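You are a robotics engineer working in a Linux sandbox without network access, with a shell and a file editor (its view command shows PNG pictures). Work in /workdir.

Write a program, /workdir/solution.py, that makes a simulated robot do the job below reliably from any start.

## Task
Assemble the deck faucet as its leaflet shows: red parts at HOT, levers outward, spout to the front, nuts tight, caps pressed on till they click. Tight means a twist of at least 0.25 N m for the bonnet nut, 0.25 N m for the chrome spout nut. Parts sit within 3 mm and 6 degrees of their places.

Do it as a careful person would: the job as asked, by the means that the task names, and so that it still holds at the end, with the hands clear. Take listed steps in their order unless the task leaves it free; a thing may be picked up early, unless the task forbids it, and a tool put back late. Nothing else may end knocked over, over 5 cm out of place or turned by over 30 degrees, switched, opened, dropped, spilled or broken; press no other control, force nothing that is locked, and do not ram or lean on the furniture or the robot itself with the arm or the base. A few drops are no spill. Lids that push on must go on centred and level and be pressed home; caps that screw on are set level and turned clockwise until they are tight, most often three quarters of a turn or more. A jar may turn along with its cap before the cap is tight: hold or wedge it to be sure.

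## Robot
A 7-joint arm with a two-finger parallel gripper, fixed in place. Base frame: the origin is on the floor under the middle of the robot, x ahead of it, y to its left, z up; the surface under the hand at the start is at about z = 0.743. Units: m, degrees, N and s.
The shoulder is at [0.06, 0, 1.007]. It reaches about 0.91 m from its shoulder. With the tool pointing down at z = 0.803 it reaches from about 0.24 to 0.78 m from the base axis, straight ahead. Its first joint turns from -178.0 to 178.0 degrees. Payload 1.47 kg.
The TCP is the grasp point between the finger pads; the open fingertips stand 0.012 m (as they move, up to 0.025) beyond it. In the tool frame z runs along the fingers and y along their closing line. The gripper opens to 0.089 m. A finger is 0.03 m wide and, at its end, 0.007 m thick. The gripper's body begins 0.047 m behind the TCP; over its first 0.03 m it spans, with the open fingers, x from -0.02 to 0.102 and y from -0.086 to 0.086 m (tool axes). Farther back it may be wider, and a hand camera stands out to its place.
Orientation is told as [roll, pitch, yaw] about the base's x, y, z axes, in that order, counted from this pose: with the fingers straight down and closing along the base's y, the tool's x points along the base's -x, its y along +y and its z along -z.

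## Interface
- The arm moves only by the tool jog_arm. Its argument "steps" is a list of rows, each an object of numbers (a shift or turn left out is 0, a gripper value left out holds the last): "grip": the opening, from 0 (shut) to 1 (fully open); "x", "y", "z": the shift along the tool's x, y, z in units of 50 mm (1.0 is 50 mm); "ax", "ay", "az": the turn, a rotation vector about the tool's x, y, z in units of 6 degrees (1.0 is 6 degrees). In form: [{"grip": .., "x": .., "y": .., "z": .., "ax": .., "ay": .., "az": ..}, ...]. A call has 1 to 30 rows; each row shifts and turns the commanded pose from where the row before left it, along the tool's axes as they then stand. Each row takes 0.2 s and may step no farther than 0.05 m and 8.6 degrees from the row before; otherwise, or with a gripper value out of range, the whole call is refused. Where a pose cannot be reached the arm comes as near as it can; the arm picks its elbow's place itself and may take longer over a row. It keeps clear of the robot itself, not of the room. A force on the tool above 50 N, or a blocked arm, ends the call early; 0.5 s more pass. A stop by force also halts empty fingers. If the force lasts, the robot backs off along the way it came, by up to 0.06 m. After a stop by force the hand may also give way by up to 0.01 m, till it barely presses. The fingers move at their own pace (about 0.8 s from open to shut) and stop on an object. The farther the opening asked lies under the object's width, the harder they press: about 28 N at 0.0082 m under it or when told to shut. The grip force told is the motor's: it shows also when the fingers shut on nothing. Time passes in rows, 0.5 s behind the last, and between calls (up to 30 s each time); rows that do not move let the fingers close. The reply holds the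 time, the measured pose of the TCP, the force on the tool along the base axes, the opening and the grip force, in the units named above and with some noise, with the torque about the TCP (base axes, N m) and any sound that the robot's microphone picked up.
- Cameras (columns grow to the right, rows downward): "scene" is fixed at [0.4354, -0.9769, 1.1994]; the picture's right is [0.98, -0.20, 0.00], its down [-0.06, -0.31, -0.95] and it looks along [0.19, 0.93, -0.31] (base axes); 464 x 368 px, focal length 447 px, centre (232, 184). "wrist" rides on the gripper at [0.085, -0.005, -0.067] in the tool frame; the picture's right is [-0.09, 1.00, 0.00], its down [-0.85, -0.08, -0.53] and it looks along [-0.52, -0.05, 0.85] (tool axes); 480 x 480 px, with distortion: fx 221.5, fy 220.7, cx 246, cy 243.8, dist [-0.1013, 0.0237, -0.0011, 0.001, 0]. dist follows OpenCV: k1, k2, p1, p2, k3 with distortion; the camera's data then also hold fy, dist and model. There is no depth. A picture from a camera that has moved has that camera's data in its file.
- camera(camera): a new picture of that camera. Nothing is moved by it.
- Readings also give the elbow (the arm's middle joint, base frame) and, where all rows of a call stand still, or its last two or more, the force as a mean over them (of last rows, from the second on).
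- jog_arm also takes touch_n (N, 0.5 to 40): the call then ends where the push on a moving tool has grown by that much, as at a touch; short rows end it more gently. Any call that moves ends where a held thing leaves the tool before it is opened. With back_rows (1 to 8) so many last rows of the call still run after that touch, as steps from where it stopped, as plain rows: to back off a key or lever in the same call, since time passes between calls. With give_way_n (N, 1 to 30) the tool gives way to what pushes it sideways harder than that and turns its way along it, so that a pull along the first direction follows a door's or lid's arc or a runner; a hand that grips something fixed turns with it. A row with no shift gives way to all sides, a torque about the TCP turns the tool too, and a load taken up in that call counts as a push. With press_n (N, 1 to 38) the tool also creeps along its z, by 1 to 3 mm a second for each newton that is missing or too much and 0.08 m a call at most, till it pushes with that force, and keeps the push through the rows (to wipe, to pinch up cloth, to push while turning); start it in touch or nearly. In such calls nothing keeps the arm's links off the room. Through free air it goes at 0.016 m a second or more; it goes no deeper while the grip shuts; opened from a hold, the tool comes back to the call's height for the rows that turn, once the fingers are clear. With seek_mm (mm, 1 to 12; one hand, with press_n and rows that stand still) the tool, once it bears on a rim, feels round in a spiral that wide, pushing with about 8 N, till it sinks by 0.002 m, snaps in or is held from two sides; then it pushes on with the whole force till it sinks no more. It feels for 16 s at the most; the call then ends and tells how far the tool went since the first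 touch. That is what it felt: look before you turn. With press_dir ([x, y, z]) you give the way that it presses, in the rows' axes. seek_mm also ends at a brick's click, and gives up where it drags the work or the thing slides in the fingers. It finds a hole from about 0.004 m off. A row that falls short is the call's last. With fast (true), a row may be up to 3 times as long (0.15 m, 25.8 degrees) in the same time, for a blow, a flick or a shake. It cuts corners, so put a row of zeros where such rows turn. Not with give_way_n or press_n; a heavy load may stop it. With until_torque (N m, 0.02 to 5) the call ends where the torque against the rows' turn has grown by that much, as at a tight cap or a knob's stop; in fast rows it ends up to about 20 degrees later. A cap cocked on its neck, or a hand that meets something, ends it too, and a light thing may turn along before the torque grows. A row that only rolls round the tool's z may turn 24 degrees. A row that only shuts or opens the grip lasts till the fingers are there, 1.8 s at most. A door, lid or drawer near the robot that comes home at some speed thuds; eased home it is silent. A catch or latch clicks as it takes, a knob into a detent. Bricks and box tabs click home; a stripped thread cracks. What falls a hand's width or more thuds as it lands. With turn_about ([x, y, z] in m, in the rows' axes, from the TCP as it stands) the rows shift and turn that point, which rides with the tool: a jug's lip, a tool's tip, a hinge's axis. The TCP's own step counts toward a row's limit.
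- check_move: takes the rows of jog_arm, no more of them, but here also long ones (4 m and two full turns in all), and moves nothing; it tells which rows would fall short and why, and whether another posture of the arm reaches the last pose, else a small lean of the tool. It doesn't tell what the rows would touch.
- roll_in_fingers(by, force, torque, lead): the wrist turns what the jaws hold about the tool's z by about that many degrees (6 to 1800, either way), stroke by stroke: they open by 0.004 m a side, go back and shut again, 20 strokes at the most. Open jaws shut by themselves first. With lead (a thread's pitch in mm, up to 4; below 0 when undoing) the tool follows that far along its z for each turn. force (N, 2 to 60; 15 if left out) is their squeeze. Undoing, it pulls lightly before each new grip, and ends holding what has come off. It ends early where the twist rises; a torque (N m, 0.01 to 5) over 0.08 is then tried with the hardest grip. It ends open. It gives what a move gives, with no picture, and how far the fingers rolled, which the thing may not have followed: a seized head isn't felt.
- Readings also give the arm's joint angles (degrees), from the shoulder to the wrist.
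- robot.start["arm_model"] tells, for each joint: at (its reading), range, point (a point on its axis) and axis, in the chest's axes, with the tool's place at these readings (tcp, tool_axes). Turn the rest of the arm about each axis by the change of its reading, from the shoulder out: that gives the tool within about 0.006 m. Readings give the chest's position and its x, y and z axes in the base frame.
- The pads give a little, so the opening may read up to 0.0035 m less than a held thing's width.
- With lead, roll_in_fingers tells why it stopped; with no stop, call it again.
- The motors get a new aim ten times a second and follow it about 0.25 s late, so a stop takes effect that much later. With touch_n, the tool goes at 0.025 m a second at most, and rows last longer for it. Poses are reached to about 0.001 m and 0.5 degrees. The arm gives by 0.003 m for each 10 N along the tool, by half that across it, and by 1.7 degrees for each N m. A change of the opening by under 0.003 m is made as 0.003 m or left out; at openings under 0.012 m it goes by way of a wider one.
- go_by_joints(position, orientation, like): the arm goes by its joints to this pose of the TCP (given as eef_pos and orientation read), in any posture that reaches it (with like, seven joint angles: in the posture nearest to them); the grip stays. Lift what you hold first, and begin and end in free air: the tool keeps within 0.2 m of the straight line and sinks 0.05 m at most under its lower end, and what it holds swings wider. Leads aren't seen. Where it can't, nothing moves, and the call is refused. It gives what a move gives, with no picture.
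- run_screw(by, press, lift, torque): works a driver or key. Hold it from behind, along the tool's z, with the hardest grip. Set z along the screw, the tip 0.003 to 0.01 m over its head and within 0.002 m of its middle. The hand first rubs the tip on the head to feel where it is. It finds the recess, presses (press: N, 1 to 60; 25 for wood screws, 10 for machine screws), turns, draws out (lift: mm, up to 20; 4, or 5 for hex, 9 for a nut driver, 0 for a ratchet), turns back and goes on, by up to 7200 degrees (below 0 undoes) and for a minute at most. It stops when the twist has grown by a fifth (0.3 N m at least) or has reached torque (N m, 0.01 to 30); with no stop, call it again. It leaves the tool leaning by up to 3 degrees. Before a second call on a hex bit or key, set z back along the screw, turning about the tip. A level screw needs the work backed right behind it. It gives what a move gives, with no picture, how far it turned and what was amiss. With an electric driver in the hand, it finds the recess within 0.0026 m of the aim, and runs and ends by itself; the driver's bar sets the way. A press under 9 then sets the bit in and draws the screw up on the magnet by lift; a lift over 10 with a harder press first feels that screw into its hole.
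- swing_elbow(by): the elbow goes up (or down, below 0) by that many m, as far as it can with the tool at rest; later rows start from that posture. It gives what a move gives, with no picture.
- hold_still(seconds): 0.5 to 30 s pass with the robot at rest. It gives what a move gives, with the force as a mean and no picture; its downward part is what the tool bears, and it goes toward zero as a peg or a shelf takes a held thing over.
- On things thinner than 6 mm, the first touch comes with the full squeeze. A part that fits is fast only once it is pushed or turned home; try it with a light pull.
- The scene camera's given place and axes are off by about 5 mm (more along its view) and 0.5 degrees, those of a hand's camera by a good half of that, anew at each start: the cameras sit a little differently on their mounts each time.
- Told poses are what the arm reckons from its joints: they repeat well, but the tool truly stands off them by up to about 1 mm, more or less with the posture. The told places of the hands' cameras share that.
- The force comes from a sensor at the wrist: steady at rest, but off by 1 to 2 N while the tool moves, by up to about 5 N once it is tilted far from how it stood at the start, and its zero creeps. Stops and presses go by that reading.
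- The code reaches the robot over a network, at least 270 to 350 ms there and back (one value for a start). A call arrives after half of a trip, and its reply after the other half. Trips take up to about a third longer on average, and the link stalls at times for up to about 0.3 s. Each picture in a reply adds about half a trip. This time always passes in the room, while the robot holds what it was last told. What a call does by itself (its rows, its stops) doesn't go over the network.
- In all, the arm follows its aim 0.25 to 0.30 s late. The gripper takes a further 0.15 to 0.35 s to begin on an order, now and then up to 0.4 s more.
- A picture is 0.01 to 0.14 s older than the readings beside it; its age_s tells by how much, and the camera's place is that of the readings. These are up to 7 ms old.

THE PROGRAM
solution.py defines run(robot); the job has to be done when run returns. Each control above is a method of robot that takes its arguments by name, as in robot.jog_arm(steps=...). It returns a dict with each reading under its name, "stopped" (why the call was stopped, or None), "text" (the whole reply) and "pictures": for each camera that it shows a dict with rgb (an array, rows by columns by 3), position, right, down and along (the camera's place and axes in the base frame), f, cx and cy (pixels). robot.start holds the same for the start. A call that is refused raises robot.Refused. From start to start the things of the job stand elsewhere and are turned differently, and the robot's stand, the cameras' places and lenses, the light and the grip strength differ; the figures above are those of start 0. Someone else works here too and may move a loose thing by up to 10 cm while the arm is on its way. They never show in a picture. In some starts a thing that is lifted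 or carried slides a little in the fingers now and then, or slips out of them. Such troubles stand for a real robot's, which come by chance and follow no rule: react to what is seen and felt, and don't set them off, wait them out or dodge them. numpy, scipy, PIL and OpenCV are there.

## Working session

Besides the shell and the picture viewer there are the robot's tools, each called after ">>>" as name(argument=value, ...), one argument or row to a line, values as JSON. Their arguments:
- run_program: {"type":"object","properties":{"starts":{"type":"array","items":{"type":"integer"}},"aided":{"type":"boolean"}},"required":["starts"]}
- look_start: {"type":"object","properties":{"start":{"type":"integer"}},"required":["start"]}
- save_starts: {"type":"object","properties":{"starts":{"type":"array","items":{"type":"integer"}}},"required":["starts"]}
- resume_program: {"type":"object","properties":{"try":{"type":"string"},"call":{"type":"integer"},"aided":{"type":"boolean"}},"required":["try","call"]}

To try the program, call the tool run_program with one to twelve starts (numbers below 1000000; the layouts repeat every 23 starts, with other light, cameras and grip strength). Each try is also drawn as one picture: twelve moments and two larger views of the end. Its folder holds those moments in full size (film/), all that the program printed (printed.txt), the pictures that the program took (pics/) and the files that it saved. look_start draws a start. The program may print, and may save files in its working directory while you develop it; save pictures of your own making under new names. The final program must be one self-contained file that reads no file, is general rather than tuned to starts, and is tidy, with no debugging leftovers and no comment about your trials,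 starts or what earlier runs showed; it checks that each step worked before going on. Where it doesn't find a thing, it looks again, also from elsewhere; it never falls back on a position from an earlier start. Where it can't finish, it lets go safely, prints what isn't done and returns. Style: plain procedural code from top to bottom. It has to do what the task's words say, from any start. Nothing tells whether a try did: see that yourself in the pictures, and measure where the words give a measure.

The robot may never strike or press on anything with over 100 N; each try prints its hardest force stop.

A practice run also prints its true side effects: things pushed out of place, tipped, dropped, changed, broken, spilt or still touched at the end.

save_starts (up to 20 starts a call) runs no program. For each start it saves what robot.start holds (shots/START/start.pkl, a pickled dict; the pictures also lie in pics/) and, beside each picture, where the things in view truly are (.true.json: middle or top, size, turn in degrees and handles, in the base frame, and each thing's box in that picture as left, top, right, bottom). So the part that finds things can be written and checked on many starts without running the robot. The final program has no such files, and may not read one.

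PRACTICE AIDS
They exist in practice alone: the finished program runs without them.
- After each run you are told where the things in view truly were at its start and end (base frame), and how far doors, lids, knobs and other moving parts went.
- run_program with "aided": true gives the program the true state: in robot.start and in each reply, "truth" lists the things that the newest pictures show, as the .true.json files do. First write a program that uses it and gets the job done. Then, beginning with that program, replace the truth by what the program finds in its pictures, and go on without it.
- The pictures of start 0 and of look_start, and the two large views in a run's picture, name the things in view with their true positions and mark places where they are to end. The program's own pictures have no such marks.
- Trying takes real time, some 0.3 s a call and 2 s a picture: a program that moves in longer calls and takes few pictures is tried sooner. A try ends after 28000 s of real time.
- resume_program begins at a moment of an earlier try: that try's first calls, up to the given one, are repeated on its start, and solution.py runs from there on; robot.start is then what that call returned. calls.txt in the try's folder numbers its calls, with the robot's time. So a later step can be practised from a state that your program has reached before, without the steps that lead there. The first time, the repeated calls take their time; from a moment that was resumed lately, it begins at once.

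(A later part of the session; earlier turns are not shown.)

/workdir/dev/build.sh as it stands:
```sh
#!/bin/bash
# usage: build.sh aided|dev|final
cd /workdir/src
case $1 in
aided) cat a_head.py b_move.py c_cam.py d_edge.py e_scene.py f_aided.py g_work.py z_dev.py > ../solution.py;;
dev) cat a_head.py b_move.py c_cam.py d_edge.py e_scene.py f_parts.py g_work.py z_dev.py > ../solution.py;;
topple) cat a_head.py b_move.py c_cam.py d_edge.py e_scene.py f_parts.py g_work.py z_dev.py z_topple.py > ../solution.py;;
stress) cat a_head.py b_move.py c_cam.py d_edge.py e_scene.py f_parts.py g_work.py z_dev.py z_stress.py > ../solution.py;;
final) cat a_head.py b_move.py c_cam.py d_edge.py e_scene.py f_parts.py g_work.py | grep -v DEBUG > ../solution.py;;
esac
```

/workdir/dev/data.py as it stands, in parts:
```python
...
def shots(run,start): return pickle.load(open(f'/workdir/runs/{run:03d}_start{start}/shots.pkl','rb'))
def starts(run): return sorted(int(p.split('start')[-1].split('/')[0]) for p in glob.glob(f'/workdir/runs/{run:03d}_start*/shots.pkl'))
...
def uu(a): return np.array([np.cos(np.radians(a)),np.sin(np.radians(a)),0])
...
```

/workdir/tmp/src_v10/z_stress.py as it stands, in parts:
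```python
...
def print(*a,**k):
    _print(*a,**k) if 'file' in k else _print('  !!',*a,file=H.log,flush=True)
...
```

```bash
cd /workdir; sed -n 200,330p runs/072_start511/calls.txt | awk '{printf "%s:%s:%s  ", $1,$2,$4} END {print ""}'; ls runs/072_start511/pics | grep png | tr '\n' ' '; echo; cat dev/resume.py; cat dev/sheet.py
```

```text
200:481.6:camera  201:485.2:jog_arm  202:485.5:camera  203:489.1:jog_arm  204:489.4:camera  205:490.8:jog_arm  206:493.7:jog_arm  207:495.5:jog_arm  208:496.8:jog_arm  209:501.5:jog_arm  210:502.8:jog_arm  211:505.1:jog_arm  212:507.2:jog_arm  213:508.5:jog_arm  214:509.7:jog_arm  215:512.4:jog_arm  216:514.6:jog_arm  217:519.0:jog_arm  218:521.7:jog_arm  219:523.9:jog_arm  220:525.7:jog_arm  221:527.0:jog_arm  222:529.8:jog_arm  223:530.1:camera  224:533.6:jog_arm  225:534.0:camera  226:535.4:jog_arm  227:538.2:jog_arm  228:540.2:jog_arm  229:541.5:jog_arm  230:547.4:jog_arm  231:548.7:jog_arm  232:550.7:jog_arm  233:552.7:jog_arm  234:554.1:jog_arm  235:571.5:jog_arm  236:572.8:jog_arm  237:574.0:jog_arm  238:576.7:jog_arm  239:578.9:jog_arm  240:584.5:jog_arm  241:587.2:jog_arm  242:589.4:jog_arm  243:590.6:jog_arm  244:593.2:jog_arm  245:595.5:jog_arm  246:596.9:jog_arm  247:599.5:jog_arm  248:601.8:jog_arm  249:606.0:jog_arm  250:608.6:jog_arm  251:610.9:jog_arm  252:612.3:jog_arm  253:614.9:jog_arm  254:617.1:jog_arm  255:618.6:jog_arm  256:619.6:jog_arm  257:624.0:jog_arm  258:627.1:jog_arm  259:628.9:jog_arm  260:630.1:jog_arm  261:632.6:jog_arm  262:632.9:camera  263:636.4:jog_arm  264:636.7:camera  265:638.1:jog_arm  266:640.9:jog_arm  267:642.8:jog_arm  268:644.0:jog_arm  269:648.3:jog_arm  270:649.5:jog_arm  271:651.9:jog_arm  272:653.9:jog_arm  273:655.3:jog_arm  274:656.5:jog_arm  275:659.1:jog_arm  276:661.4:jog_arm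  277:666.2:jog_arm  278:668.8:jog_arm  279:671.0:jog_arm  280:672.9:jog_arm  281:674.3:jog_arm  282:678.2:jog_arm  283:678.5:camera  284:682.3:jog_arm  285:682.6:camera  286:684.0:jog_arm  287:686.2:jog_arm  288:688.4:jog_arm  289:689.6:jog_arm  290:692.9:jog_arm  291:694.1:jog_arm  292:700.1:jog_arm  293:703.1:jog_arm  294:705.0:jog_arm  295:708.8:jog_arm  296:710.0:jog_arm  297:712.2:jog_arm  298:717.6:jog_arm  299:719.2:jog_arm  300:723.0:jog_arm  301:724.3:jog_arm  302:726.4:jog_arm  303:730.7:jog_arm  304:732.3:jog_arm  305:736.1:jog_arm  306:737.4:jog_arm  307:739.2:jog_arm  308:743.4:jog_arm  309:745.0:jog_arm  310:748.9:jog_arm  311:750.1:jog_arm  312:751.7:jog_arm  313:754.4:jog_arm  314:756.7:jog_arm  315:758.3:jog_arm  316:759.6:jog_arm  317:763.5:jog_arm  318:763.8:camera  319:767.5:jog_arm  320:767.8:camera  321:769.3:jog_arm  322:771.5:jog_arm  323:773.9:jog_arm  324:775.1:jog_arm  325:778.4:jog_arm  326:779.6:jog_arm  327:785.6:jog_arm  328:788.9:jog_arm  329:790.9:jog_arm  330:794.7:jog_arm  
000_scene.png 000_wrist.png 005_wrist.png 007_wrist.png 010_wrist.png 012_wrist.png 015_wrist.png 017_wrist.png 020_wrist.png 023_wrist.png 026_wrist.png 029_wrist.png 031_wrist.png 034_wrist.png 036_wrist.png 039_wrist.png 042_wrist.png 044_wrist.png 047_wrist.png 051_wrist.png 054_wrist.png 057_wrist.png 060_wrist.png 063_wrist.png 066_wrist.png 068_wrist.png 071_wrist.png 074_wrist.png 076_wrist.png 079_wrist.png 081_wrist.png 084_wrist.png 086_wrist.png 089_wrist.png 091_wrist.png 094_wrist.png 096_wrist.png 099_wrist.png 110_wrist.png 113_wrist.png 124_wrist.png 126_wrist.png 138_wrist.png 141_wrist.png 152_wrist.png 154_wrist.png 165_wrist.png 168_wrist.png 179_wrist.png 181_wrist.png 192_wrist.png 194_wrist.png 208_wrist.png 211_wrist.png 222_wrist.png 225_wrist.png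 227_wrist.png 238_wrist.png 241_wrist.png 243_wrist.png 263_wrist.png 265_wrist.png 305_wrist.png 308_wrist.png 328_wrist.png 330_wrist.png 365_wrist.png 367_wrist.png 402_wrist.png 404_wrist.png 411_wrist.png 413_wrist.png 416_wrist.png 418_wrist.png 420_wrist.png 422_wrist.png 424_wrist.png 426_wrist.png 428_wrist.png 430_wrist.png 432_wrist.png 445_wrist.png 447_wrist.png 460_wrist.png 462_wrist.png 473_wrist.png 475_wrist.png 489_wrist.png 491_wrist.png 508_wrist.png 511_wrist.png 529_wrist.png 531_wrist.png 544_wrist.png 546_wrist.png 548_wrist.png 561_wrist.png 563_wrist.png 575_wrist.png 577_wrist.png 622_wrist.png 624_wrist.png 
"""resume.py run:start:call:done:stop[:part] ...: dev build that goes on from earlier tries' knowledge"""
import sys,os,base64; sys.path.insert(0,'/workdir/dev')
from data import *
KK=[]
for a in sys.argv[1:]:
    a=a.split(':'); run,start,call,done,stop=map(int,a[:5])
    S=shots(run,start); W=S['world']
    K={k:W[k] for k in ('faucet','mount','table','wood','paper','upset','clutter_corner')}; K['fixed']=W['fixed'][:7]; K['clutter']=np.packbits(W['clutter']>0.5,axis=1); K['n']=W['clutter'].shape[1]
    K.update(done=done,stop=stop,only=a[5].replace('_',' ') if len(a)>5 else None,at=[c for c in S['calls'] if c['n']<=call][-1]['r']['eef_pos']); KK.append(K); del S
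os.system('/workdir/dev/build.sh dev')
open('/workdir/solution.py','a').write('''
import base64
KK=pickle.loads(base64.b64decode(%r))
def take_stock():
    K=min(KK,key=lambda K:np.linalg.norm(arm.at-K['at']))
    K['clutter']=np.float32(np.unpackbits(K['clutter'],axis=1)[:,:K['n']])
    vars(world).update(K); world.fixed=[(K['fixed'][0][0],DECK)]+K['fixed'][1:]+[(K['fixed'][0][0],f) for f in DECK_FEET]; world.stocked=True
    cr=np.r_[world.faucet[:3]+CRADLE_PLACE@frame(world.faucet[3]),world.faucet[3:]]; world.cradle=[(cr,b) for b in CRADLE]
    world.fixed+=solids_of(new_part(s[0],seat_of(*s)) for s in STEPS[:world.done])
    arm.pose=make_pose(arm.at,bearing(arm.axes[:,1])+90,np.degrees(np.arctan2(arm.axes[2,0],-arm.axes[2,2]))); back_off()
    if world.done<14 and world.only!='spout': inspect(cradled_spout())
def bring_within_reach():
    if world.only:
        world.upset={world.only}
        persist(fetch,world.only,world.faucet); print('HELD'); set_aside()
        raise Stuck('end of test')
_fit=fit
def fit(*step):
    if STEPS.index(step)>=world.stop: raise Stuck('end of test')
    if STEPS.index(step)>=world.done: _fit(*step)
'''%(base64.b64encode(pickle.dumps(KK))))
import sys,glob,numpy as np,cv2
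# usage: sheet.py rundir idxs(comma or a-b) [cols] [crop x0,y0,x1,y1] [scale]
run=sys.argv[1]
if not run.startswith('runs'): run=glob.glob(f'/workdir/runs/{int(run):03d}_*')[0]
f=sorted(glob.glob(run+'/pics/*wrist.png'),key=lambda s:int(s.split('/')[-1].split('_')[0]))[1:]
idx=[]
for a in sys.argv[2].split(','):
    if '-' in a: u,v=a.split('-'); idx+=list(range(int(u),min(int(v)+1,len(f))))
    else: idx.append(int(a))
cols=int(sys.argv[3]) if len(sys.argv)>3 else 4
crop=[int(v) for v in sys.argv[4].split(',')] if len(sys.argv)>4 else [0,0,480,480]
k=float(sys.argv[5]) if len(sys.argv)>5 else 1
ims=[]
for i in idx:
    im=cv2.imread(f[i])[crop[1]:crop[3],crop[0]:crop[2]]
    im=cv2.resize(im,None,fx=k,fy=k,interpolation=cv2.INTER_CUBIC if k>1 else cv2.INTER_AREA)
    cv2.putText(im,str(i),(3,16),0,0.55,(0,255,0),2); ims.append(im)
while len(ims)%cols: ims.append(ims[0]*0)
cv2.imwrite('/workdir/tmp/s.png',np.vstack([np.hstack(ims[i:i+cols]) for i in range(0,len(ims),cols)]))
print(len(f),'pictures')
```

```bash
cd /workdir && sed -n 1090,1550p solution.py
```

```text
def choose_grasp(part):
    """A plain grasp, else an odd one, else one across the other sides of a toppled part that is not pointed."""
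    solids = solids_but(part)
    grasp = plan_grasp(part, PLAIN_GRASP, solids, 0.004) or plan_grasp(part, PLAIN_GRASP + ODD_GRASPS, solids, -0.002)
    if grasp is None and part.toppled and part.kind != "cartridge":
        part.crosswise, part.grip = True, (0, 0, part.height / 2)
        part.width = 2 * part.radius if part.placing[5] == 180 else part.height
        grasp = plan_grasp(part, PLAIN_GRASP + ODD_GRASPS, solids, 0.002)
    return grasp


def close_on(part):
    """Tells whether the jaws have found the part."""
    set_grip(0)
    if not -3.5 * MM < arm.opening - sized(part.width) < 2.5 * MM:
        set_grip(opening_for(part))
        return False
    offset = frame(*arm.pose[3:]) @ (part.placing[:3] - arm.at)
    offset[1] -= frame(arm.pose[3])[1] @ (placed(part.grip, part.placing) - arm.at)
    arm.held, arm.hold = part, np.r_[offset, wrap(part.placing[3] - arm.pose[3]), part.placing[4:]]
    if part.kind in ("cartridge", "spout") or part.toppled:
        arm.hold[3] = 90 * round(arm.hold[3] / 90)
    forget(part)
    return True


def ways_out(part, solids):
    """Straight shifts that take a part past nothing, the short ones that end in much room and in reach first."""
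    edges = extremes(part, part.placing)[::3]
    shifts = np.arange(0.01, 0.3, 0.01)[:, None, None] * heading(world.faucet[3] + np.arange(0, 360, 10))
    caught = (distances(edges + shifts[:, :, None], solids) < MM).mean(-1)
    free = np.cumprod(caught < (distances(edges, solids) < MM).mean() + 0.01, axis=0) > 0
    shifts = shifts[3::3][free[3::3]]
    worths = room_over(middle_of(part) + shifts, solids).clip(0, 0.055) - 0.06 * np.linalg.norm(shifts, axis=1)
    worths -= (apart(middle_of(part) + shifts, arm.shoulder) - 0.68).clip(0)
    return shifts[np.argsort(-worths)]


def drag_out(part):
    """Lay the shut fingertips on a part that the open hand cannot get at, and slide it into the open."""
    solids, edges = solids_but(part), extremes(part, part.placing)
    tops = edges[edges[:, 2] > edges[:, 2].max() - 1.5 * MM]
    starts = [make_pose(top + aside * MM * heading(yaw) + fingertip(0) * UP, yaw)
              for top in (tops.mean(0), tops[room_over(tops, solids).argmax()])
              for aside in (0, -8, 8, -14, 14) for yaw in world.faucet[3] + np.arange(0, 360, 15)]
    starts = [pose for pose in starts if abs(pose[3] - azimuth(pose)) < 140 and spare_reach(pose) > 0.01
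              and clearances([pose, raised(pose, 0.01)], 0, solids).min() > MM]
    for shift in ways_out(part, solids)[:30]:
        for start in starts:
            end = start + np.r_[shift, 0, 0]
            poses = [*np.linspace(start, end, 20)] + [raised(end, z) for z in np.arange(0.01, 0.15, 0.02)]
            if spare_reach(end) > 0.01 and clearances(poses, 0, solids).min() > MM:
                set_grip(0)
                travel(raised(end, 0.03))
                feel_towards(raised(end, 0.006))
                feel_towards(raised(start, 0.006), 4 * MM)
                feel_towards(raised(start, -0.003), MM)
                jog([STILL] * 5, press_n=5)
                jog(rows_to(raised(end, arm.pose[2] - end[2]), 0.005), touch_n=12)
                move(raised(arm.pose, 0.02))
                return


def take(part):
    """Grip and lift a part that has just been inspected. Tells whether the grasp is a plain one."""
    grasp = choose_grasp(part)
    if grasp is None or sum(apart(old, middle_of(part)) < 0.035 for old in world.bad_grasps) == 2:
        world.bad_grasps = []
        drag_out(part)
        forget(part)
        raise Failed(f"the hand cannot get at the {part.name}")
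    rise = extremes(part, part.placing)[:, 2].max() - placed(part.grip, part.placing)[2] + 0.012 + 0.005 * part.toppled
    travel(raised(grasp_pose(part, *grasp), rise), opening_for(part))
    confirm(part)
    pose = grasp_pose(part, *grasp)
    move(raised(pose, rise - 0.008))
    blocked = feel_towards(pose, 3 * MM) and arm.at[2] > pose[2] + 2.5 * MM
    if blocked or not close_on(part):
        world.bad_grasps.append(pose)
        raise Failed(f"the fingers {'met something over' if blocked else 'did not close on'} the {part.name}")
    move(raised(pose, rise) + np.r_[from_under_deck(part), 0, 0])
    return grasp[1:] in PLAIN_GRASP and not part.crosswise


def let_go(part):
    arm.held = None
    part.placing = held_placing(np.r_[arm.at, arm.pose[3:]])
    set_grip(opening_for(part))
    move(raised(arm.pose, extremes(part, part.placing)[:, 2].max() - placed(part.grip, part.placing)[2] + 0.015))


def free_spots(solids, distances_out):
    """Bare places on the table, the near and roomy ones first."""
    spots = np.array([polar(azimuth(world.faucet) + turn, distance, world.table)
                      for turn in range(-72, 73, 3) for distance in distances_out])
    room = room_over(spots, solids)
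    usable = (room > 0.038) & (clutter_at(spots, 0.032) < 0.06) & (apart(spots, world.faucet) < 0.56)
    costs = apart(spots, arm.pose) + 0.5 * apart(spots, world.faucet) + 6 * (0.09 - room).clip(0)
    return spots[usable][np.argsort(costs[usable])]


def set_aside():
    """Put the held part on a free patch of the table where it can be taken upright, or else back where it lay."""
    part, solids = arm.held, solids_but() + finished_faucet()
    under = held_placing(arm.pose)[2] - extremes(part, held_placing(arm.pose))[:, 2].min()
    for spot in [*free_spots(solids, np.arange(0.4, 0.67, 0.02)), np.r_[part.origin[:2], world.table]]:
        pose = holding_pose(spot + under * UP, arm.pose[3] + azimuth(spot) - azimuth(arm.pose), arm.pose[4])
        room = clearances([raised(pose, z) for z in (0, 0.04, 0.08, 0.12)], opening_for(part), solids, True).min()
        if room > 0.012 and plan_grasp(new_part(part.name, held_placing(pose)), PLAIN_GRASP, solids, 0.009):
            break
    travel(raised(pose, 0.015))
    feel_towards(raised(pose, -0.03), 1.5 * MM)
    world.loose.append(part)
    let_go(part)
    part.placing[2] = world.table + under


def swing_pose(part, middle, lean):
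    """A pose in which the pads reach just past the middle of a part, and their lower corners clear the table."""
    c, s, _ = heading(abs(lean) + 1e-3)
    depth = min(0.004, sized(part.radius) / 5)
    from_corner = np.clip((middle[2] - world.table - 0.0017 - depth * c) / s, 0.002, 0.015)
    return pose_holding(middle, [np.sign(lean) * (from_corner - 0.015), 0, fingertip(sized(part.width)) - depth], lean)


def pose_holding(point, in_tool, lean):
    """The pose, leaning outward or inward, that has this point at this place in the tool's axes."""
    return make_pose(point - tool_axes([0, 0, 0, azimuth(point), lean]) @ in_tool, azimuth(point), lean)


def lay_down(part):
    feel_towards(raised(arm.pose, -0.06), 1.5 * MM)
    arm.held = None
    move(raised(arm.pose, 0.5 * MM))
    set_grip(sized(part.width) + 0.005)


def tip_over(part, middle, first, last):
    """Grip the part between the fingers at the first lean, and lay it down at the last."""
    jog([row for lean in np.linspace(arm.pose[4], first, 16) for row in rows_to(swing_pose(part, middle, lean))])
    set_grip(0)
    if arm.opening > sized(part.width) / 2:
        in_tool = (middle - arm.at) @ arm.axes
        poses = [pose_holding(middle + 0.025 * UP, in_tool, lean) for lean in np.linspace(first, last, 18)]
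        jog([row for pose in poses for row in rows_to(pose, 0.012)])
        lay_down(part)


def stand_up():
    """Lay the toppled part in a roomy place and tip it upright, by a quarter turn with each swing of the hand."""
    part, solids, roll = arm.held, solids_but(), arm.held.placing[5]
    rolls = (180, 90) if roll == 180 else (roll,)
    heights = [placed(part.grip, resting(part.name, 0, each).placing)[2] for each in rolls]
    for spot in free_spots(solids, (0.45, 0.48, 0.51, 0.54)):
        poses = [raised(swing_pose(part, np.r_[spot[:2], heights[0]], lean), z)
                 for lean in np.linspace(*SWING, 8) for z in (0, 0.04)]
        if clearances(poses, opening_for(part), solids).min() > 0.008:
            break
    else:
        raise Stuck(f"there is no room to stand the {part.name} up")
    either_way = roll == 180 or part.kind == "seat"
    first, last = SWING if either_way or roll * arm.hold[3] < 0 else SWING[::-1]
    travel(raised(swing_pose(part, np.r_[spot[:2], heights[0]], 0), 0.015))
    lay_down(part)
    for height in heights:
        tip_over(part, np.r_[spot[:2], height], first, np.clip(last, first - abs(rolls[-1]), first + abs(rolls[-1])))
        if arm.opening < sized(part.width) / 2:
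            break
    set_grip(opening_for(part) + 0.01)
    move(raised(arm.pose, 0.06))
    world.loose.append(new_part(part.name, np.r_[spot[:2], world.table, world.faucet[3:]]))


def back_off():
    """After a mishap: rise slowly till the hand is clear of the faucet, and put down what it holds."""
    near = distances(arm.at, world.fixed[:3]) < 0.07
    clear = max(arm.pose[2], world.table + (0.23 if near else 0.1))
    jog([row for pose in leg(arm.pose, raised(arm.pose, clear - arm.pose[2])) for row in rows_to(pose, 0.01)])
    if arm.held:
        set_aside()


def persist(action, *arguments):
    """Do something, trying again after each mishap."""
    for attempt in range(9):
        try:
            if attempt:
                back_off()
            return action(*arguments)
        except Failed as mishap:
            print(f"Trying again: {mishap}.")
    raise Stuck("it failed too often")


def feel_lever(part):
    """A lever looks much the same upside down, but then its arm is nearly level with the top of its hub."""
    upright = np.r_[part.placing[:2], world.table, part.placing[3], 0, 0, part.placing[6]]
    tops = placed([(32, 0, 10), (0, 0, part.height)], upright) + fingertip(0) * UP
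    for turn in (90, 270, 0, 180):
        poses = [make_pose(top, upright[3] + turn) for top in tops]
        way_down = [raised(pose, z) for pose in poses for z in (0, 0.04, 0.08, 0.12)]
        reached = abs(poses[0][3] - azimuth(poses[0])) < 150 and min(map(spare_reach, way_down[1::4])) > 0.005
        if reached and clearances(way_down, 0, solids_but(part)).min() > 0.004:
            break
    else:
        return part
    set_grip(0)
    excess = []
    for pose in poses:
        travel(raised(pose, 0.02))
        feel_towards(raised(pose, -0.004), MM)
        excess.append(arm.at[2] - pose[2])
        move(raised(pose, 0.03))
    lying = resting("lever", *(TOPPLED["lever"][-1] if excess[0] - excess[1] > 2.4 * MM else (0, 0))).placing
    forget(part)
    world.loose.append(new_part("lever", np.r_[upright[:2], lying[2], upright[3], lying[4:]]))
    fit_sighting(world.loose[-1], part.view)
    return world.loose[-1]


def look_again(part):
    untwist(40)
    found = inspect(part)
    if found is None or found.name != part.name:
        raise Failed(f"the {part.name} is not where it was")
    if found.name == "lever" and found.name in world.upset and found.placing[5] % 180 == 0:
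        return feel_lever(found)
    return found


def bring_within_reach():
    """While the faucet is still bare, move the parts that an upright hand could not take later."""
    find_missing()
    for part in sorted(world.loose, key=lambda part: apart(part.placing, arm.shoulder)):
        if part.kind != "spout" and not plan_grasp(part, PLAIN_GRASP, solids_but(part) + finished_faucet(), 0.006):
            take(look_again(part))
            set_aside()


def fetch(name, seat):
    """Take up the nearest such part so that it can be fitted."""
    for _ in range(7):
        find_missing(name)
        part = min((part for part in world.loose if part.name == name), key=lambda part: apart(part.placing, seat))
        if not take(look_again(part)):
            set_aside()
        elif arm.held.toppled:
            stand_up()
        else:
            return arm.held
    raise Stuck(f"the {name} cannot be taken upright")


# ---------------------------------------------------------------- fitting the parts

def seat_of(name, site, foot):
    turn = {"lever": np.sign(SITES[site]) * 90, "spout": 180}.get(name, 0)
    return np.r_[placed((0, SITES[site], foot), world.faucet), world.faucet[3] + turn, world.faucet[4:]]


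def finished_faucet():
    return solids_of(new_part(step[0], seat_of(*step)) for step in STEPS)


def solids_beside(seat):
    return [(placing, block) for placing, block in solids_but()
            if block[1] or apart(placed((0, block[2], 0), placing), seat) > 0.01]


def press(*forces):
    """Press down with these forces in turn, till something has clicked, and ease off."""
    # Under load the arm gives outward; pressing a little inward keeps the push upright.
    way = -UP - 0.28 * heading(azimuth(arm.pose))
    way = (way @ arm.aim_axes / np.linalg.norm(way)).tolist()
    for force in forces:
        jog([STILL] * 9, press_n=force, press_dir=way)
        if arm.clicked:
            break
    jog([STILL] * 7, press_n=1, press_dir=way)


def lower_onto(z, beyond, slack=HOME):
    """Lower the hand to a height, pushing and feeling round where the held part sticks. Tells whether it got there."""
    for remedy in ({}, {"press_n": 9}, {"press_n": 8, "seek_mm": 3}, {"press_n": 9}, {"press_n": 8, "seek_mm": 4}):
        if remedy:
            jog([STILL] * 6, **remedy)
        feel_towards(raised(arm.pose, z - beyond - arm.pose[2]))
        if arm.at[2] < z + slack:
            return True
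    return False


def key_in(z):
    """A cartridge's lugs are in line with one pair of its stem's flats: turn it till they sink into their slots."""
    square = arm.pose[3]
    for turn in (0, 90, 95, 85, 5, -5):
        before = arm.pose[3]
        if turn_hand(before - square - turn, 6, 0.13)[1]:
            turn_hand(arm.pose[3] - before, 6, 1.0)
            press(14)
            return lower_onto(z, 3 * MM, 2 * HOME)
        press(9)
        if arm.at[2] < z + 2.5 * MM:
            return True
    return False


def take_back(part, above, z):
    """What slips out over its site may fall onto it: grip there."""
    travel(raised(above, 0.01), opening_for(part))
    feel_towards(raised(above, z - above[2]))
    set_grip(0)
    if arm.opening > sized(part.width) - 3.5 * MM:
        arm.held = part
    else:
        set_grip(opening_for(part))


def set_on(part, site, seat):
    top = SOCKET_TOP if part.kind in ("seat", "cartridge") else POST_TOP if site == "the post" else STEM_TOP
    top = world.faucet[2] + sized(top)
    # The fingers cannot follow a seat into its socket or a ring to the post's foot: these slide the last bit.
    depth = {"seat": sized(part.grip[2]) - MM, "ring": 0.058}.get(part.kind, np.inf)
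    z, beyond = max(seat[2], top - depth) - arm.hold[2], 3 * MM * (seat[2] > top - depth)
    yaw = azimuth(seat) + wrap(seat[3] - azimuth(seat), 180)
    if part.kind in ("lever", "spout"):
        yaw = seat[3] - arm.hold[3]
    levelling = -arm.hold[4] * heading(arm.hold[3])[0]
    above = holding_pose(np.r_[seat[:2], top + 0.012], yaw, levelling)
    try:
        travel(above)
        move(raised(above, -0.005))
        if part.kind == "cartridge":
            home = lower_onto(z, beyond, sized(LUGS + 2)) and key_in(z)
        else:
            home = lower_onto(z, beyond) or part.kind in THREADS and arm.at[2] < z + 2 * HOME
        if not home:
            jog(rows_to(above, 0.01) + [STILL])
            raise Failed(f"the {part.name} did not go home at {site}")
        if part.kind == "spout":   # feeling round may have swung it
            jog(rows_to(raised(above, arm.pose[2] - above[2])) + [STILL])
    except Failed:
        if not arm.held and apart(arm.pose, above) < 0.04:
            take_back(part, above, z)
        raise


def seen_in_place(part):
    """Look straight down on a site: a black seat hides the socket's brass, a white ring the grey plate."""
    over = np.r_[part.placing[:2], world.faucet[2] + sized(POST_TOP + 130)]
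    view = look_from(camera_pose_over(over, azimuth(over)), FULL_OPENING)
    top = placed(circle(part.radius - 2.5, part.height)[:, 0], part.placing)
    brightness, _, yellowness = median_tones([view], top) - world.paper
    return yellowness < 0.15 and (part.kind == "seat" or brightness > -0.3)


def turn_hand(angle, row_angle, torque):
    """Turn clockwise up to a torque. Gives how far it went and whether it met that torque."""
    count = max(int(np.ceil(abs(angle) / row_angle)), 1)
    first = arm.pose[3]
    rows_to(arm.pose - [0, 0, 0, angle, 0])
    stopped = jog([{"az": float(angle / count / 6)}] * count + [STILL], until_torque=torque)
    return first - arm.pose[3], "torque" in str(stopped)


def screw_down(part, seat):
    """Turn the nut stroke by stroke. Tells whether it ran down its thread and got tight."""
    pitch, length = (sized(value) for value in THREADS[part.kind])
    opening = sized(part.width) + 0.008
    top = np.r_[seat[:2], arm.at[2]]
    yaws = azimuth(seat) + np.arange(-160, 161, 10)
    clear = clearances([np.r_[top - length * UP, yaw, 0] for yaw in yaws], opening, solids_beside(seat)) > 0.006
    span = max(np.split(yaws, np.flatnonzero(~clear)), key=len)[1:]
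    arm.held, turned = None, 0
    while len(span) > 3 and pitch * turned / 360 < 2 * length:
        angle, snug = turn_hand(arm.pose[3] - span[0], 20, 0.15)
        turned += angle
        if snug:
            angle, tight = turn_hand(min(40, arm.pose[3] - span[0] + 8), 3, TIGHT)
            turned += angle
            if tight:
                return pitch * turned / 360 > 0.4 * length
        set_grip(opening)
        turn_hand(arm.pose[3] - span[-1], 23, 1.0)
        jog(rows_to(np.r_[top - min(pitch * turned / 360, length) * UP, span[-1], 0]) + [STILL])
        set_grip(0)
    return False


def press_home(part):
    """Press on the part's top with shut fingers. Tells whether it has clicked."""
    pose = make_pose(placed((0, 0, part.height), part.placing) + fingertip(0) * UP, arm.pose[3])
    set_grip(0)
    for _ in range(3):
        feel_towards(raised(pose, 0.004), 4 * MM)
        feel_towards(raised(pose, -0.005), MM)
        press(15, 27, 38)
        trust_reading()
        jog(rows_to(raised(pose, 0.015)) + [STILL])
        if arm.clicked:
            break
    return arm.clicked


def fit(name, site, foot):
    seat = seat_of(name, site, foot)
    fitted, slides_in = new_part(name, seat), name in ("seat", "ring") and foot < SOCKET_TOP
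    if not (slides_in and name in missing() and seen_in_place(fitted)):
        part = fetch(name, seat)
        arm.clicked = False
        set_on(part, site, seat)
        tight = part.kind not in THREADS or screw_down(part, seat)
        let_go(part)
        if not tight:
            raise Stuck(f"the {name} did not screw down tight")
        if part.kind in ("button", "cap") and not press_home(fitted):
            raise Stuck(f"the {name} did not click")
        if slides_in and not seen_in_place(fitted):
            raise Failed(f"the {name} is not seen at {site}")
    world.fixed += solids_of([fitted])
    world.done += 1


def take_stock():
    views = survey()
    measure_faucet()
    map_table(views)
    inspect(cradled_spout())
    search(views)
    find_missing()
    map_table(views)
    world.stocked = True


def withdraw():
    back_off()
    travel(lookout(azimuth(arm.pose), 0.5, 0), FULL_OPENING)


def run(robot):
    arm.robot, arm.held, arm.clicked = robot, None, False
    note(robot.start)
    arm.aim, arm.aim_axes = arm.at, arm.axes
    arm.shoulder = np.add(robot.start["chest position"], robot.start["arm_model"]["point"][0])
    picture = robot.start["pictures"]["wrist"]
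    top_ray = (np.multiply(picture["along"], picture["f"]) - np.multiply(picture["down"], picture["cy"])) @ arm.axes
    arm.camera, arm.view_edge = (picture["position"] - arm.at) @ arm.axes, top_ray[0] / top_ray[2]
    world.mount, world.table, world.stocked = np.zeros(6), TABLE_ROUGHLY, False
    world.fixed, world.cradle, world.loose, world.bad_grasps = [], [], [], []
    world.upset, world.unfound, world.done = set(), set(), 0
    try:
        persist(take_stock)
        persist(bring_within_reach)
        for step in STEPS:
            persist(fit, *step)
    except (Stuck, robot.Refused) as trouble:
        print(f"Stopped: {trouble}. Not done:", ", ".join(f"{name} at {site}" for name, site, _ in STEPS[world.done:]))
    try:
        persist(withdraw)
    except (Stuck, robot.Refused) as trouble:
        print(f"The hand could not be withdrawn: {trouble}.")
```

```bash
cd /workdir && cat dev/data.py; cat dev/end.py; cat src/z_dev*; ls runs | tail -70 | tr '\n' ' '; grep -n "^STEPS" -A12 solution.py
```

```text
import glob,pickle,numpy as np,cv2,sys,time
np.set_printoptions(precision=4,suppress=True,linewidth=220)
def shots(run,start): return pickle.load(open(f'/workdir/runs/{run:03d}_start{start}/shots.pkl','rb'))
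def starts(run): return sorted(int(p.split('start')[-1].split('/')[0]) for p in glob.glob(f'/workdir/runs/{run:03d}_start*/shots.pkl'))
def save(ims,cols=4,name='tmp/s.png',k=1):
    ims=[np.clip(i,0,255).astype(np.uint8) for i in ims]; ims=[np.dstack([i]*3) if i.ndim==2 else i for i in ims]
    if k!=1: ims=[cv2.resize(i,None,fx=k,fy=k,interpolation=cv2.INTER_AREA if k<1 else cv2.INTER_CUBIC) for i in ims]
    H=max(i.shape[0] for i in ims);W=max(i.shape[1] for i in ims)
    ims=[np.pad(i,((0,H-i.shape[0]),(0,W-i.shape[1]),(0,0))) for i in ims]
    while len(ims)%cols: ims.append(ims[0]*0)
    cv2.imwrite('/workdir/'+name,np.vstack([np.hstack(ims[i:i+cols]) for i in range(0,len(ims),cols)])[...,::-1])
def label(im,t,at=(3,14),c=(0,255,0),k=0.5):
    im=np.ascontiguousarray(np.clip(im,0,255).astype(np.uint8)); cv2.putText(im,str(t),at,0,k,c,1,cv2.LINE_AA); return im
KN={'rubber valve seat':'seat','red valve cartridge':'red cartridge','blue valve cartridge':'blue cartridge','bonnet nut':'bonnet nut','chrome valve cover':'cover','faucet lever':'lever','red index button':'red button','blue index button':'blue button','white bearing ring':'ring','swing spout':'spout','chrome spout nut':'spout nut','black dome cap':'cap'}
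def uu(a): return np.array([np.cos(np.radians(a)),np.sin(np.radians(a)),0])
def tpart(t):
    k=KN[t['name']]; c=np.r_[t['centre'][:2],t['foot_top_z'][0]]; y=t['yaw']
    if k=='lever': c=c-(t['size'][0]-t['size'][1])/2*uu(y)
    if k=='spout': y=y-90; c=c-(t['size'][1]-t['size'][0])/2*uu(y)
    return dict(kind=k,at=c,yaw=y,tilt=t['tilt'],size=t['size'])
def tparts(S):
    T={}
    for k in S:
        for t in k['truth'] or []:
            if t['name'] in KN: T[(t['name'],tuple(np.round(t['centre'],2)))]=tpart(t)
    return sorted(T.values(),key=lambda t:list(KN.values()).index(t['kind']))
"""end.py run...: last seen true state of each part against its place (dz mm / off mm / tilt / yaw)"""
import sys; sys.path.insert(0,'/workdir/dev')
from data import *
Z={'seat':[12],'red cartridge':[46.5],'blue cartridge':[46.5],'bonnet nut':[35.4],'cover':[31.3],'lever':[57],'red button':[71.5],'blue button':[71.5],'ring':[27.3,68.5],'spout':[54.3],'spout nut':[78.5],'cap':[93.3]}
for run in map(int,sys.argv[1:]):
  for s in starts(run):
    D=shots(run,s); F=D['world'].get('faucet')
    if F is None: continue
    R=np.array([uu(F[3]),uu(F[3]+90),[0,0,1]]); E={}
    for T in [c[1] for c in sorted([(c['n'],c['r'].get('truth') or []) for c in D['calls']]+[(c['n'],c['truth']) for c in D['shots']],key=lambda c:c[0])]+[D['world'].get('end',[])]:
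        for t in T:
            if t['name'] not in KN: continue
            k=KN[t['name']]; p=R@(t['centre']-F[:3])*1000/F[6]; y=t['yaw']-F[3]; dy=0
            if k=='lever': p=p-26.2*uu(y); dy=(y-90*np.sign(p[1])+180)%360-180
            if k=='spout': p=p-65.3*uu(y-90); dy=(y+90+180)%360-180
            site=round(p[1]/101); off=np.hypot(p[0],p[1]-101*site)
            if off<8 and abs(site)<2 and p[2]>0:
                i=int(k=='ring' and p[2]>50); E[(list(Z).index(k),k,site,i)]=(p[2]-Z[k][i],off,t['tilt'],dy)
    print(run,s,len(E),' '.join('%s%+.0f'%(k[1].split()[-1][:3],v[0])+('o%.0f'%v[1])*int(v[1]>2.2)+('t%d'%v[2])*int(3<v[2]<(181 if k[1] in ('lever','cover','cap','bonnet nut','red button','blue button') else 177))+('y%.0f'%v[3])*int(abs(v[3])>1.5) for k,v in sorted(E.items())))


import pickle,sys,time,traceback
np.set_printoptions(precision=4,suppress=True,linewidth=200)
KN={'rubber valve seat':'seat','red valve cartridge':'red cartridge','blue valve cartridge':'blue cartridge','bonnet nut':'bonnet nut','chrome valve cover':'cover','faucet lever':'lever','red index button':'red button','blue index button':'blue button','white bearing ring':'ring','swing spout':'spout','chrome spout nut':'spout nut','black dome cap':'cap'}
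def tplacing(t):
    k=KN[t['name']]; c=np.r_[t['centre'][:2],t['centre'][2]-t['size'][2]/2]; y=t['yaw']
    if abs(c[2]-world.table)<0.0025: c[2]=world.table
    if k=='lever': c=c-sized(26.2)*heading(y)
    if k=='spout': y=y-90; c=c-sized(65.3)*heading(y)
    return np.r_[c,y,0,0,world.faucet[6]]
class H:
    shots=[]; calls=[]; alltruth=[]; truth=[]; n=0; part=None
    def __init__(s,r):
        s.r=r; s.start=r.start; s.Refused=r.Refused; H.log=open('log.txt','w')
        if 'wrist' not in s.start['pictures']: s.start=dict(s.start,pictures=r.camera(camera='wrist')['pictures']); H.n=1
    def __getattr__(s,name):
        def call(quiet=False,**kw):
            st=[]; f=sys._getframe(1); part=None
            while f and f.f_code.co_name not in ('run','_run'):
                st.append(f.f_code.co_name); part=part or f.f_locals.get('part') if f.f_code.co_name[0]!='<' else part; f=f.f_back
            st='/'.join(n for n in st[::-1] if n not in ('jog','look','persist') and n[0]!='<')
            r=getattr(s.r,name)(**kw); H.n+=1; H.truth=r.get('truth') or []
            pn=part and part.placing is not None and (part.name,part.placing.copy())
            if name=='camera':
                H.alltruth+=H.truth
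                if not quiet:
                    H.shots.append(dict(n=H.n,tag=st,pic=r['pictures'][kw['camera']],p=arm.at,R=arm.axes,opening=arm.opening,pose=arm.pose.copy(),truth=H.truth,part=pn,hold=arm.hold.copy() if arm.held else None))
                    print(H.n,st,'picture',len(H.shots)-1,file=H.log,flush=True)
                return r
            ex=[l for l in r['text'].split('\n') if l.split(':')[0] not in ('clock','eef_pos','orientation','contact_force','torque','opening','grip_force','joint angles','elbow','chest position','chest axes',"joints allow a turn about the tool's z of",'mean force','stops so far')]
            ex=' | '.join(e.split('; the commanded')[0].replace('the force on the tool changed by as much as was asked','touch') for e in ex)
            T=[t for t in H.truth if part and KN.get(t['name'])==part.name]; t=T and min(T,key=lambda t:np.linalg.norm(np.subtract(t['centre'],r['eef_pos'])))
            H.calls.append(dict(n=H.n,tag=st,name=name,kw={k:v for k,v in kw.items() if k!='steps'},r={k:v for k,v in r.items() if k not in('pictures','text')},ex=ex,part=pn,goal=getattr(arm,'pose',None)))
            print(H.n,r['clock'],st,pn and pn[0],r['eef_pos'],r['orientation'],'F',r['contact_force'],'Tz',r['torque'][2],'o',r['opening'],ex,('TRUE %s %s tilt %s'%(t['centre'],t['yaw'],t['tilt'])) if t else '',file=H.log,flush=True)
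            return r
        return call
def DEBUG(guess,found):
    print('  guess',guess.name,'%.2f'%getattr(guess,'likeness',0),guess.placing[:2].round(3),'->',' | '.join('%s r%d m%.2f l%.2f q%.2f e%d %s'%(p.name,p.placing[5],p.merit,p.likeness,p.sharpness,p.evidence,((p.placing-guess.placing)[:2]*1000).round()) for p in sorted(found,key=lambda p:-p.merit)[:2]),file=H.log,flush=True)
def DEBUG2(*a): print('  dbg',*a,file=H.log,flush=True)
_fp=fit_part
def fit_part(part,views,fr,w):
    r=_fp(part,views,fr,w)
    if (fr[2] or len(views)>1) and hasattr(H,'log'): print('  confirm',part.name,len(views),'q%.2f'%r[1],((r[0]-part.placing)[:3]*1000).round(1),file=H.log,flush=True)
    return r
_print=print
def print(*a,**k):
    if 'file' not in k and hasattr(H,'log'): _print('  !!',*a,file=H.log,flush=True); a=(H.n,str(a[0]).replace('Trying again: ','')[:70])+tuple(str(x)[:30] for x in a[1:])
    _print(*a,**k)
_run=run
def run(robot):
    try:
        _run(H(robot))
        if H.alltruth and hasattr(world,'faucet'):
            H.end=robot.camera(camera='scene').get('truth',[])+robot.camera(camera='wrist').get('truth',[]); world.end=H.end
    finally: pickle.dump(dict(shots=H.shots,calls=H.calls,world={k:v for k,v in vars(world).items() if k!='bare'},arm=dict(shoulder=arm.shoulder,camera=arm.camera)),open('shots.pkl','wb'))
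055_start89 055_start90 055_start91 061_start118 061_start132 061_start133 061_start142 061_start151 061_start155 061_start159 061_start162 061_start165 061_start190 061_start199 061_start86 062_start86 063_start300 063_start301 063_start302 063_start303 063_start304 063_start305 063_start306 063_start307 064_start200 064_start201 064_start202 064_start203 064_start204 064_start205 064_start206 064_start207 065_start308 065_start309 065_start310 065_start311 065_start312 065_start313 065_start314 065_start315 066_start308 066_start311 066_start314 067_start311 068_start314 069_start311 070_start133 070_start308 070_start318 070_start319 070_start320 070_start324 070_start331 070_start86 071_start400 071_start408 071_start409 071_start410 071_start411 071_start412 071_start413 071_start414 072_start507 072_start508 072_start509 072_start510 072_start511 072_start512 072_start513 072_start514 72:STEPS = [
73-    ("seat", "HOT", 4.0), ("seat", "COLD", 4.0),
74-    ("red cartridge", "HOT", 19.5), ("blue cartridge", "COLD", 19.5),
75-    ("bonnet nut", "HOT", 32.7), ("bonnet nut", "COLD", 32.7),
76-    ("cover", "HOT", 16.0), ("cover", "COLD", 16.0),
77-    ("lever", "HOT", 49.3), ("lever", "COLD", 49.3),
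78-    ("red button", "HOT", 66.8), ("blue button", "COLD", 66.8),
79-    ("ring", "the post", 24.0), ("spout", "the post", 32.0), ("ring", "the post", 65.3),
80-    ("spout nut", "the post", 84.0), ("cap", "the post", 87.0),
81-]
82-THREADS = {"bonnet nut": (1.4, 5.0), "spout nut": (1.55, 11.0)}   # pitch and travel
83-TIGHT = 0.38   # N m
84-HOME = 4.2 * MM   # a part that catches on its way stays more than this too high
```

```bash
cd /workdir && cat > dev/spyaw.py <<'E'
import sys; sys.path.insert(0,'/workdir/dev')
from data import *
for run in map(int,sys.argv[1:]):
  for s in starts(run):
    D=shots(run,s); F=D['world'].get('faucet')
    if F is None: continue
    out=[];last=None
    ev=sorted([(c['n'],c['tag'],c['part'],c['r'].get('truth') or [],c['r']['orientation'][2]) for c in D['calls']]+[(c['n'],c['tag'],c['part'],c['truth'],None) for c in D['shots']],key=lambda c:c[0])+[(9999,'end',None,D['world'].get('end',[]),None)]
    for n,tag,part,T,oy in ev:
        for t in T:
            if t['name']=='swing spout':
                dy=(t['yaw']-F[3]+90+180)%360-180
                lat=uu(F[3]+90)@(np.array(t['centre'])-F[:3])*1000
                if abs(dy)<10 and (last is None or abs(lat-last)>0.45 or tag=='end'):
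                    out.append('%s:%s y%.1f l%.1f'%(part and part[0][:8],tag.split('/')[-1][:8],dy,lat)); last=lat
    if out: print(run,s,' | '.join(out))
E
for r in 050 051 052 053 054 055 061 063 064; do ls -d runs/${r}_*/shots.pkl 2>/dev/null | wc -l; done | tr '\n' ' '; echo; python3 dev/spyaw.py 55 64 63 2>&1 | cut -c1-330 | head -40
```

```text
1 1 1 1 2 10 10 0 0 
55 80 spout:travel y-0.4 l0.1 | spout nu:turn_han y-1.4 l1.1 | None:end y-1.4 l1.1 | None:end y-1.4 l1.1
55 81 spout:travel y0.3 l-0.5 | spout:move y0.3 l0.0 | spout:feel_tow y-0.7 l0.9 | spout:set_grip y0.3 l0.4 | ring:feel_tow y0.3 l0.9 | ring:set_grip y0.3 l0.4 | spout nu:turn_han y-0.7 l0.9 | None:end y-0.7 l0.9 | None:end y-0.7 l0.9
55 82 spout:travel y0.7 l1.1 | spout:feel_tow y0.7 l0.1 | spout:set_grip y-0.3 l1.0 | spout nu:turn_han y-2.3 l2.1 | spout nu:turn_han y-2.3 l3.1 | None:end y-2.3 l3.1 | None:end y-2.3 l3.1
55 85 spout:travel y0.5 l1.1 | spout:lower_on y0.5 l0.1 | spout nu:turn_han y-0.5 l1.1 | None:end y-0.5 l1.1 | None:end y-0.5 l1.1
55 87 spout:travel y0.2 l-1.4 | spout nu:turn_han y-0.8 l-0.4 | None:end y-1.8 l-0.4 | None:end y-1.8 l-0.4
55 88 spout:travel y0.5 l0.7 | spout nu:turn_han y-1.5 l1.7 | spout nu:turn_han y-1.5 l2.7 | None:end y-1.5 l2.7 | None:end y-1.5 l2.7
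55 89 spout:travel y-0.4 l0.9 | spout:move y-0.4 l-0.2 | spout:feel_tow y-0.4 l0.9 | spout:set_on y0.6 l-0.1 | spout nu:turn_han y-1.4 l0.9 | spout nu:turn_han y-1.4 l1.9 | spout nu:turn_han y-1.4 l0.9 | None:end y-1.4 l0.9 | None:end y-1.4 l0.9
55 90 spout:travel y-0.2 l0.2 | spout:set_on y-0.2 l-0.8 | spout nu:turn_han y-1.2 l0.4 | None:end y-1.2 l0.4 | None:end y-1.2 l0.4
55 91 spout:travel y0.6 l0.8 | spout nu:turn_han y-1.4 l1.8 | None:end y-1.4 l1.8 | None:end y-1.4 l1.8
```

```bash
cd /workdir && ls -d runs/*/shots.pkl | cut -d/ -f2 | cut -c1-3 | uniq -c | awk '$1>3{printf "%s(%s) ",$2,$1}'; echo; cat > dev/spyaw2.py <<'E'
import sys; sys.path.insert(0,'/workdir/dev')
from data import *
A=[]
for run in map(int,sys.argv[1:]):
  for s in starts(run):
    try: D=shots(run,s)
    except Exception: continue
    if not isinstance(D,dict): continue
    F=D['world'].get('faucet'); E=D['world'].get('end',[])
    g=lambda n:[t for t in E if t['name']==n]
    if F is None or not (g('swing spout') and g('black dome cap') and g('red index button') and g('blue index button')): continue
    r,b,c,sp=(np.array(g(n)[0]['centre']) for n in('red index button','blue index button','black dome cap','swing spout'))
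    if np.linalg.norm((r+b)[:2]/2-c[:2])>0.005: continue
    u=(r-b)/np.linalg.norm(r-b); u*=np.sign(u@uu(F[3]+90))
    lat=u@(sp-(r+b+c)/3)*1000; dy=(g('swing spout')[0]['yaw']-F[3]+270)%360-180
    before=[t for cc in D['calls'] if cc['part'] and cc['part'][0]=='spout nut' and 'set_on' in cc['tag'] for t in cc['r'].get('truth') or [] if t['name']=='swing spout']
    d0=(before[-1]['yaw']-F[3]+270)%360-180 if before else np.nan
    l0=u@(np.array(before[-1]['centre'])-(r+b+c)/3)*1000 if before else np.nan
    A.append((run,s,d0,dy,l0,lat)); del D
A=np.array(A); print(len(A)); print('mean',np.nanmean(A[:,2:],0),'sd',np.nanstd(A[:,2:],0),'min',np.nanmin(A[:,2:],0),'max',np.nanmax(A[:,2:],0)); print(np.sort(A[:,5]).round(1))
E
python3 dev/spyaw2.py $(seq 36 55)
```

```text
016(12) 019(4) 020(8) 021(4) 022(4) 023(4) 028(8) 029(8) 030(8) 031(12) 036(12) 055(10) 061(10) 070(8) 
21
mean [ 0.1207 -1.165  -0.0518  1.1165] sd [0.4424 0.6036 0.5268 0.8095] min [-0.6615 -2.2797 -0.8945 -0.4441] max [ 0.8433 -0.1567  1.1881  2.8063]
[-0.4  0.2  0.2  0.5  0.6  0.6  0.7  0.7  0.8  0.8  0.9  0.9  1.   1.1  1.7  1.8  2.   2.1  2.2  2.3  2.8]
```

```bash
cd /workdir && cat > solution.py <<'E'
def run(robot):
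    r = robot.start
    print(r["eef_pos"], r["orientation"], r["contact_force"], r["opening"], r["stopped"])
    for cam in ("wrist", "scene"):
        r = robot.camera(camera=cam)
        for t in r.get("truth") or []:
            if "cartridge" in t["name"] or "seat" in t["name"]:
                print(cam, t["name"], t["centre"], t["yaw"], t["tilt"])
E
```

```text
(no output)
```

>>> resume_program(
  try="072_start511",
  call=231,
  aided=true,
)

```text
start 511: the program ran to its end; ended at 550 s after 2 calls; force stops 0; side effects: faucet cold cartridge is still touched; picture: runs/073_start511/film.png
truly, at the start (base frame, m): rubber valve seat middle [0.501, 0.026, 0.748], turned -92.0 degrees; red valve cartridge middle [0.625, -0.367, 0.767], turned -74.0 degrees; chrome valve cover middle [0.734, 0.037, 0.756], turned -97.0 degrees; faucet lever middle [0.782, 0.216, 0.748], turned -10.0 degrees; white bearing ring middle [0.58, -0.031, 0.744], turned -92.0 degrees; rubber valve seat middle [0.572, -0.3, 0.748], turned -119.0 degrees; blue valve cartridge middle [0.65, 0.118, 0.767], turned -126.0 degrees; chrome valve cover middle [0.672, -0.46, 0.756], turned -141.0 degrees; faucet lever middle [0.619, -0.626, 0.748], turned 17.0 degrees; white bearing ring middle [0.467, -0.254, 0.744], turned -76.0 degrees; swing spout middle [0.521, -0.162, 0.775], turned -16.0 degrees; bonnet nut middle [0.678, 0.018, 0.747], turned -114.0 degrees; red index button middle [0.481, -0.406, 0.746], turned -74.0 degrees; bonnet nut middle [0.586, -0.421, 0.747], turned -83.0 degrees; blue index button middle [0.47, 0.081, 0.746], turned -138.0 degrees; chrome spout nut middle [0.755, 0.162, 0.746], turned -83.0 degrees
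truly, at the end (base frame, m): red valve cartridge middle [0.662, -0.081, 0.847], turned 82.0 degrees; chrome valve cover middle [0.734, 0.037, 0.756], turned -97.0 degrees; faucet lever middle [0.577, 0.164, 0.748], turned -8.0 degrees; white bearing ring middle [0.58, -0.031, 0.744], turned -92.0 degrees; rubber valve seat middle [0.636, -0.282, 0.812], turned -96.0 degrees; blue valve cartridge middle [0.635, -0.283, 0.863], turned 172.0 degrees; chrome valve cover middle [0.382, -0.43, 0.756], turned -158.0 degrees; faucet lever middle [0.424, -0.562, 0.748], turned 8.0 degrees; white bearing ring middle [0.467, -0.254, 0.744], turned -76.0 degrees; swing spout middle [0.521, -0.162, 0.775], turned -16.0 degrees; bonnet nut middle [0.639, 0.039, 0.747], turned -111.0 degrees; red index button middle [0.481, -0.406, 0.746], turned -74.0 degrees; bonnet nut middle [0.586, -0.421, 0.747], turned -83.0 degrees; blue index button middle [0.47, 0.081, 0.746], turned -138.0 degrees; chrome spout nut middle [0.653, 0.238, 0.746], turned -76.0 degrees; black dome cap middle [0.482, -0.507, 0.748], turned -142.0 degrees
[0.6357, -0.283, 0.8972] [0.0, -0.3, 172.3] [0.0, 0.0, -0.5] 0.0093 None
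wrist rubber valve seat [0.663, -0.081, 0.812] -93.0 0
wrist red valve cartridge [0.662, -0.081, 0.847] 82.0 0
wrist rubber valve seat [0.636, -0.282, 0.812] -96.0 0
wrist blue valve cartridge [0.635, -0.283, 0.863] 172.0 0
scene red valve cartridge [0.662, -0.081, 0.847] 82.0 0
scene rubber valve seat [0.636, -0.282, 0.812] -96.0 0
scene blue valve cartridge [0.635, -0.283, 0.863] 172.0 0
```

```bash
cd /workdir && cp tmp/final_3.py solution.py && cmp solution.py tmp/final_3.py && echo restored
```

```text
restored
```

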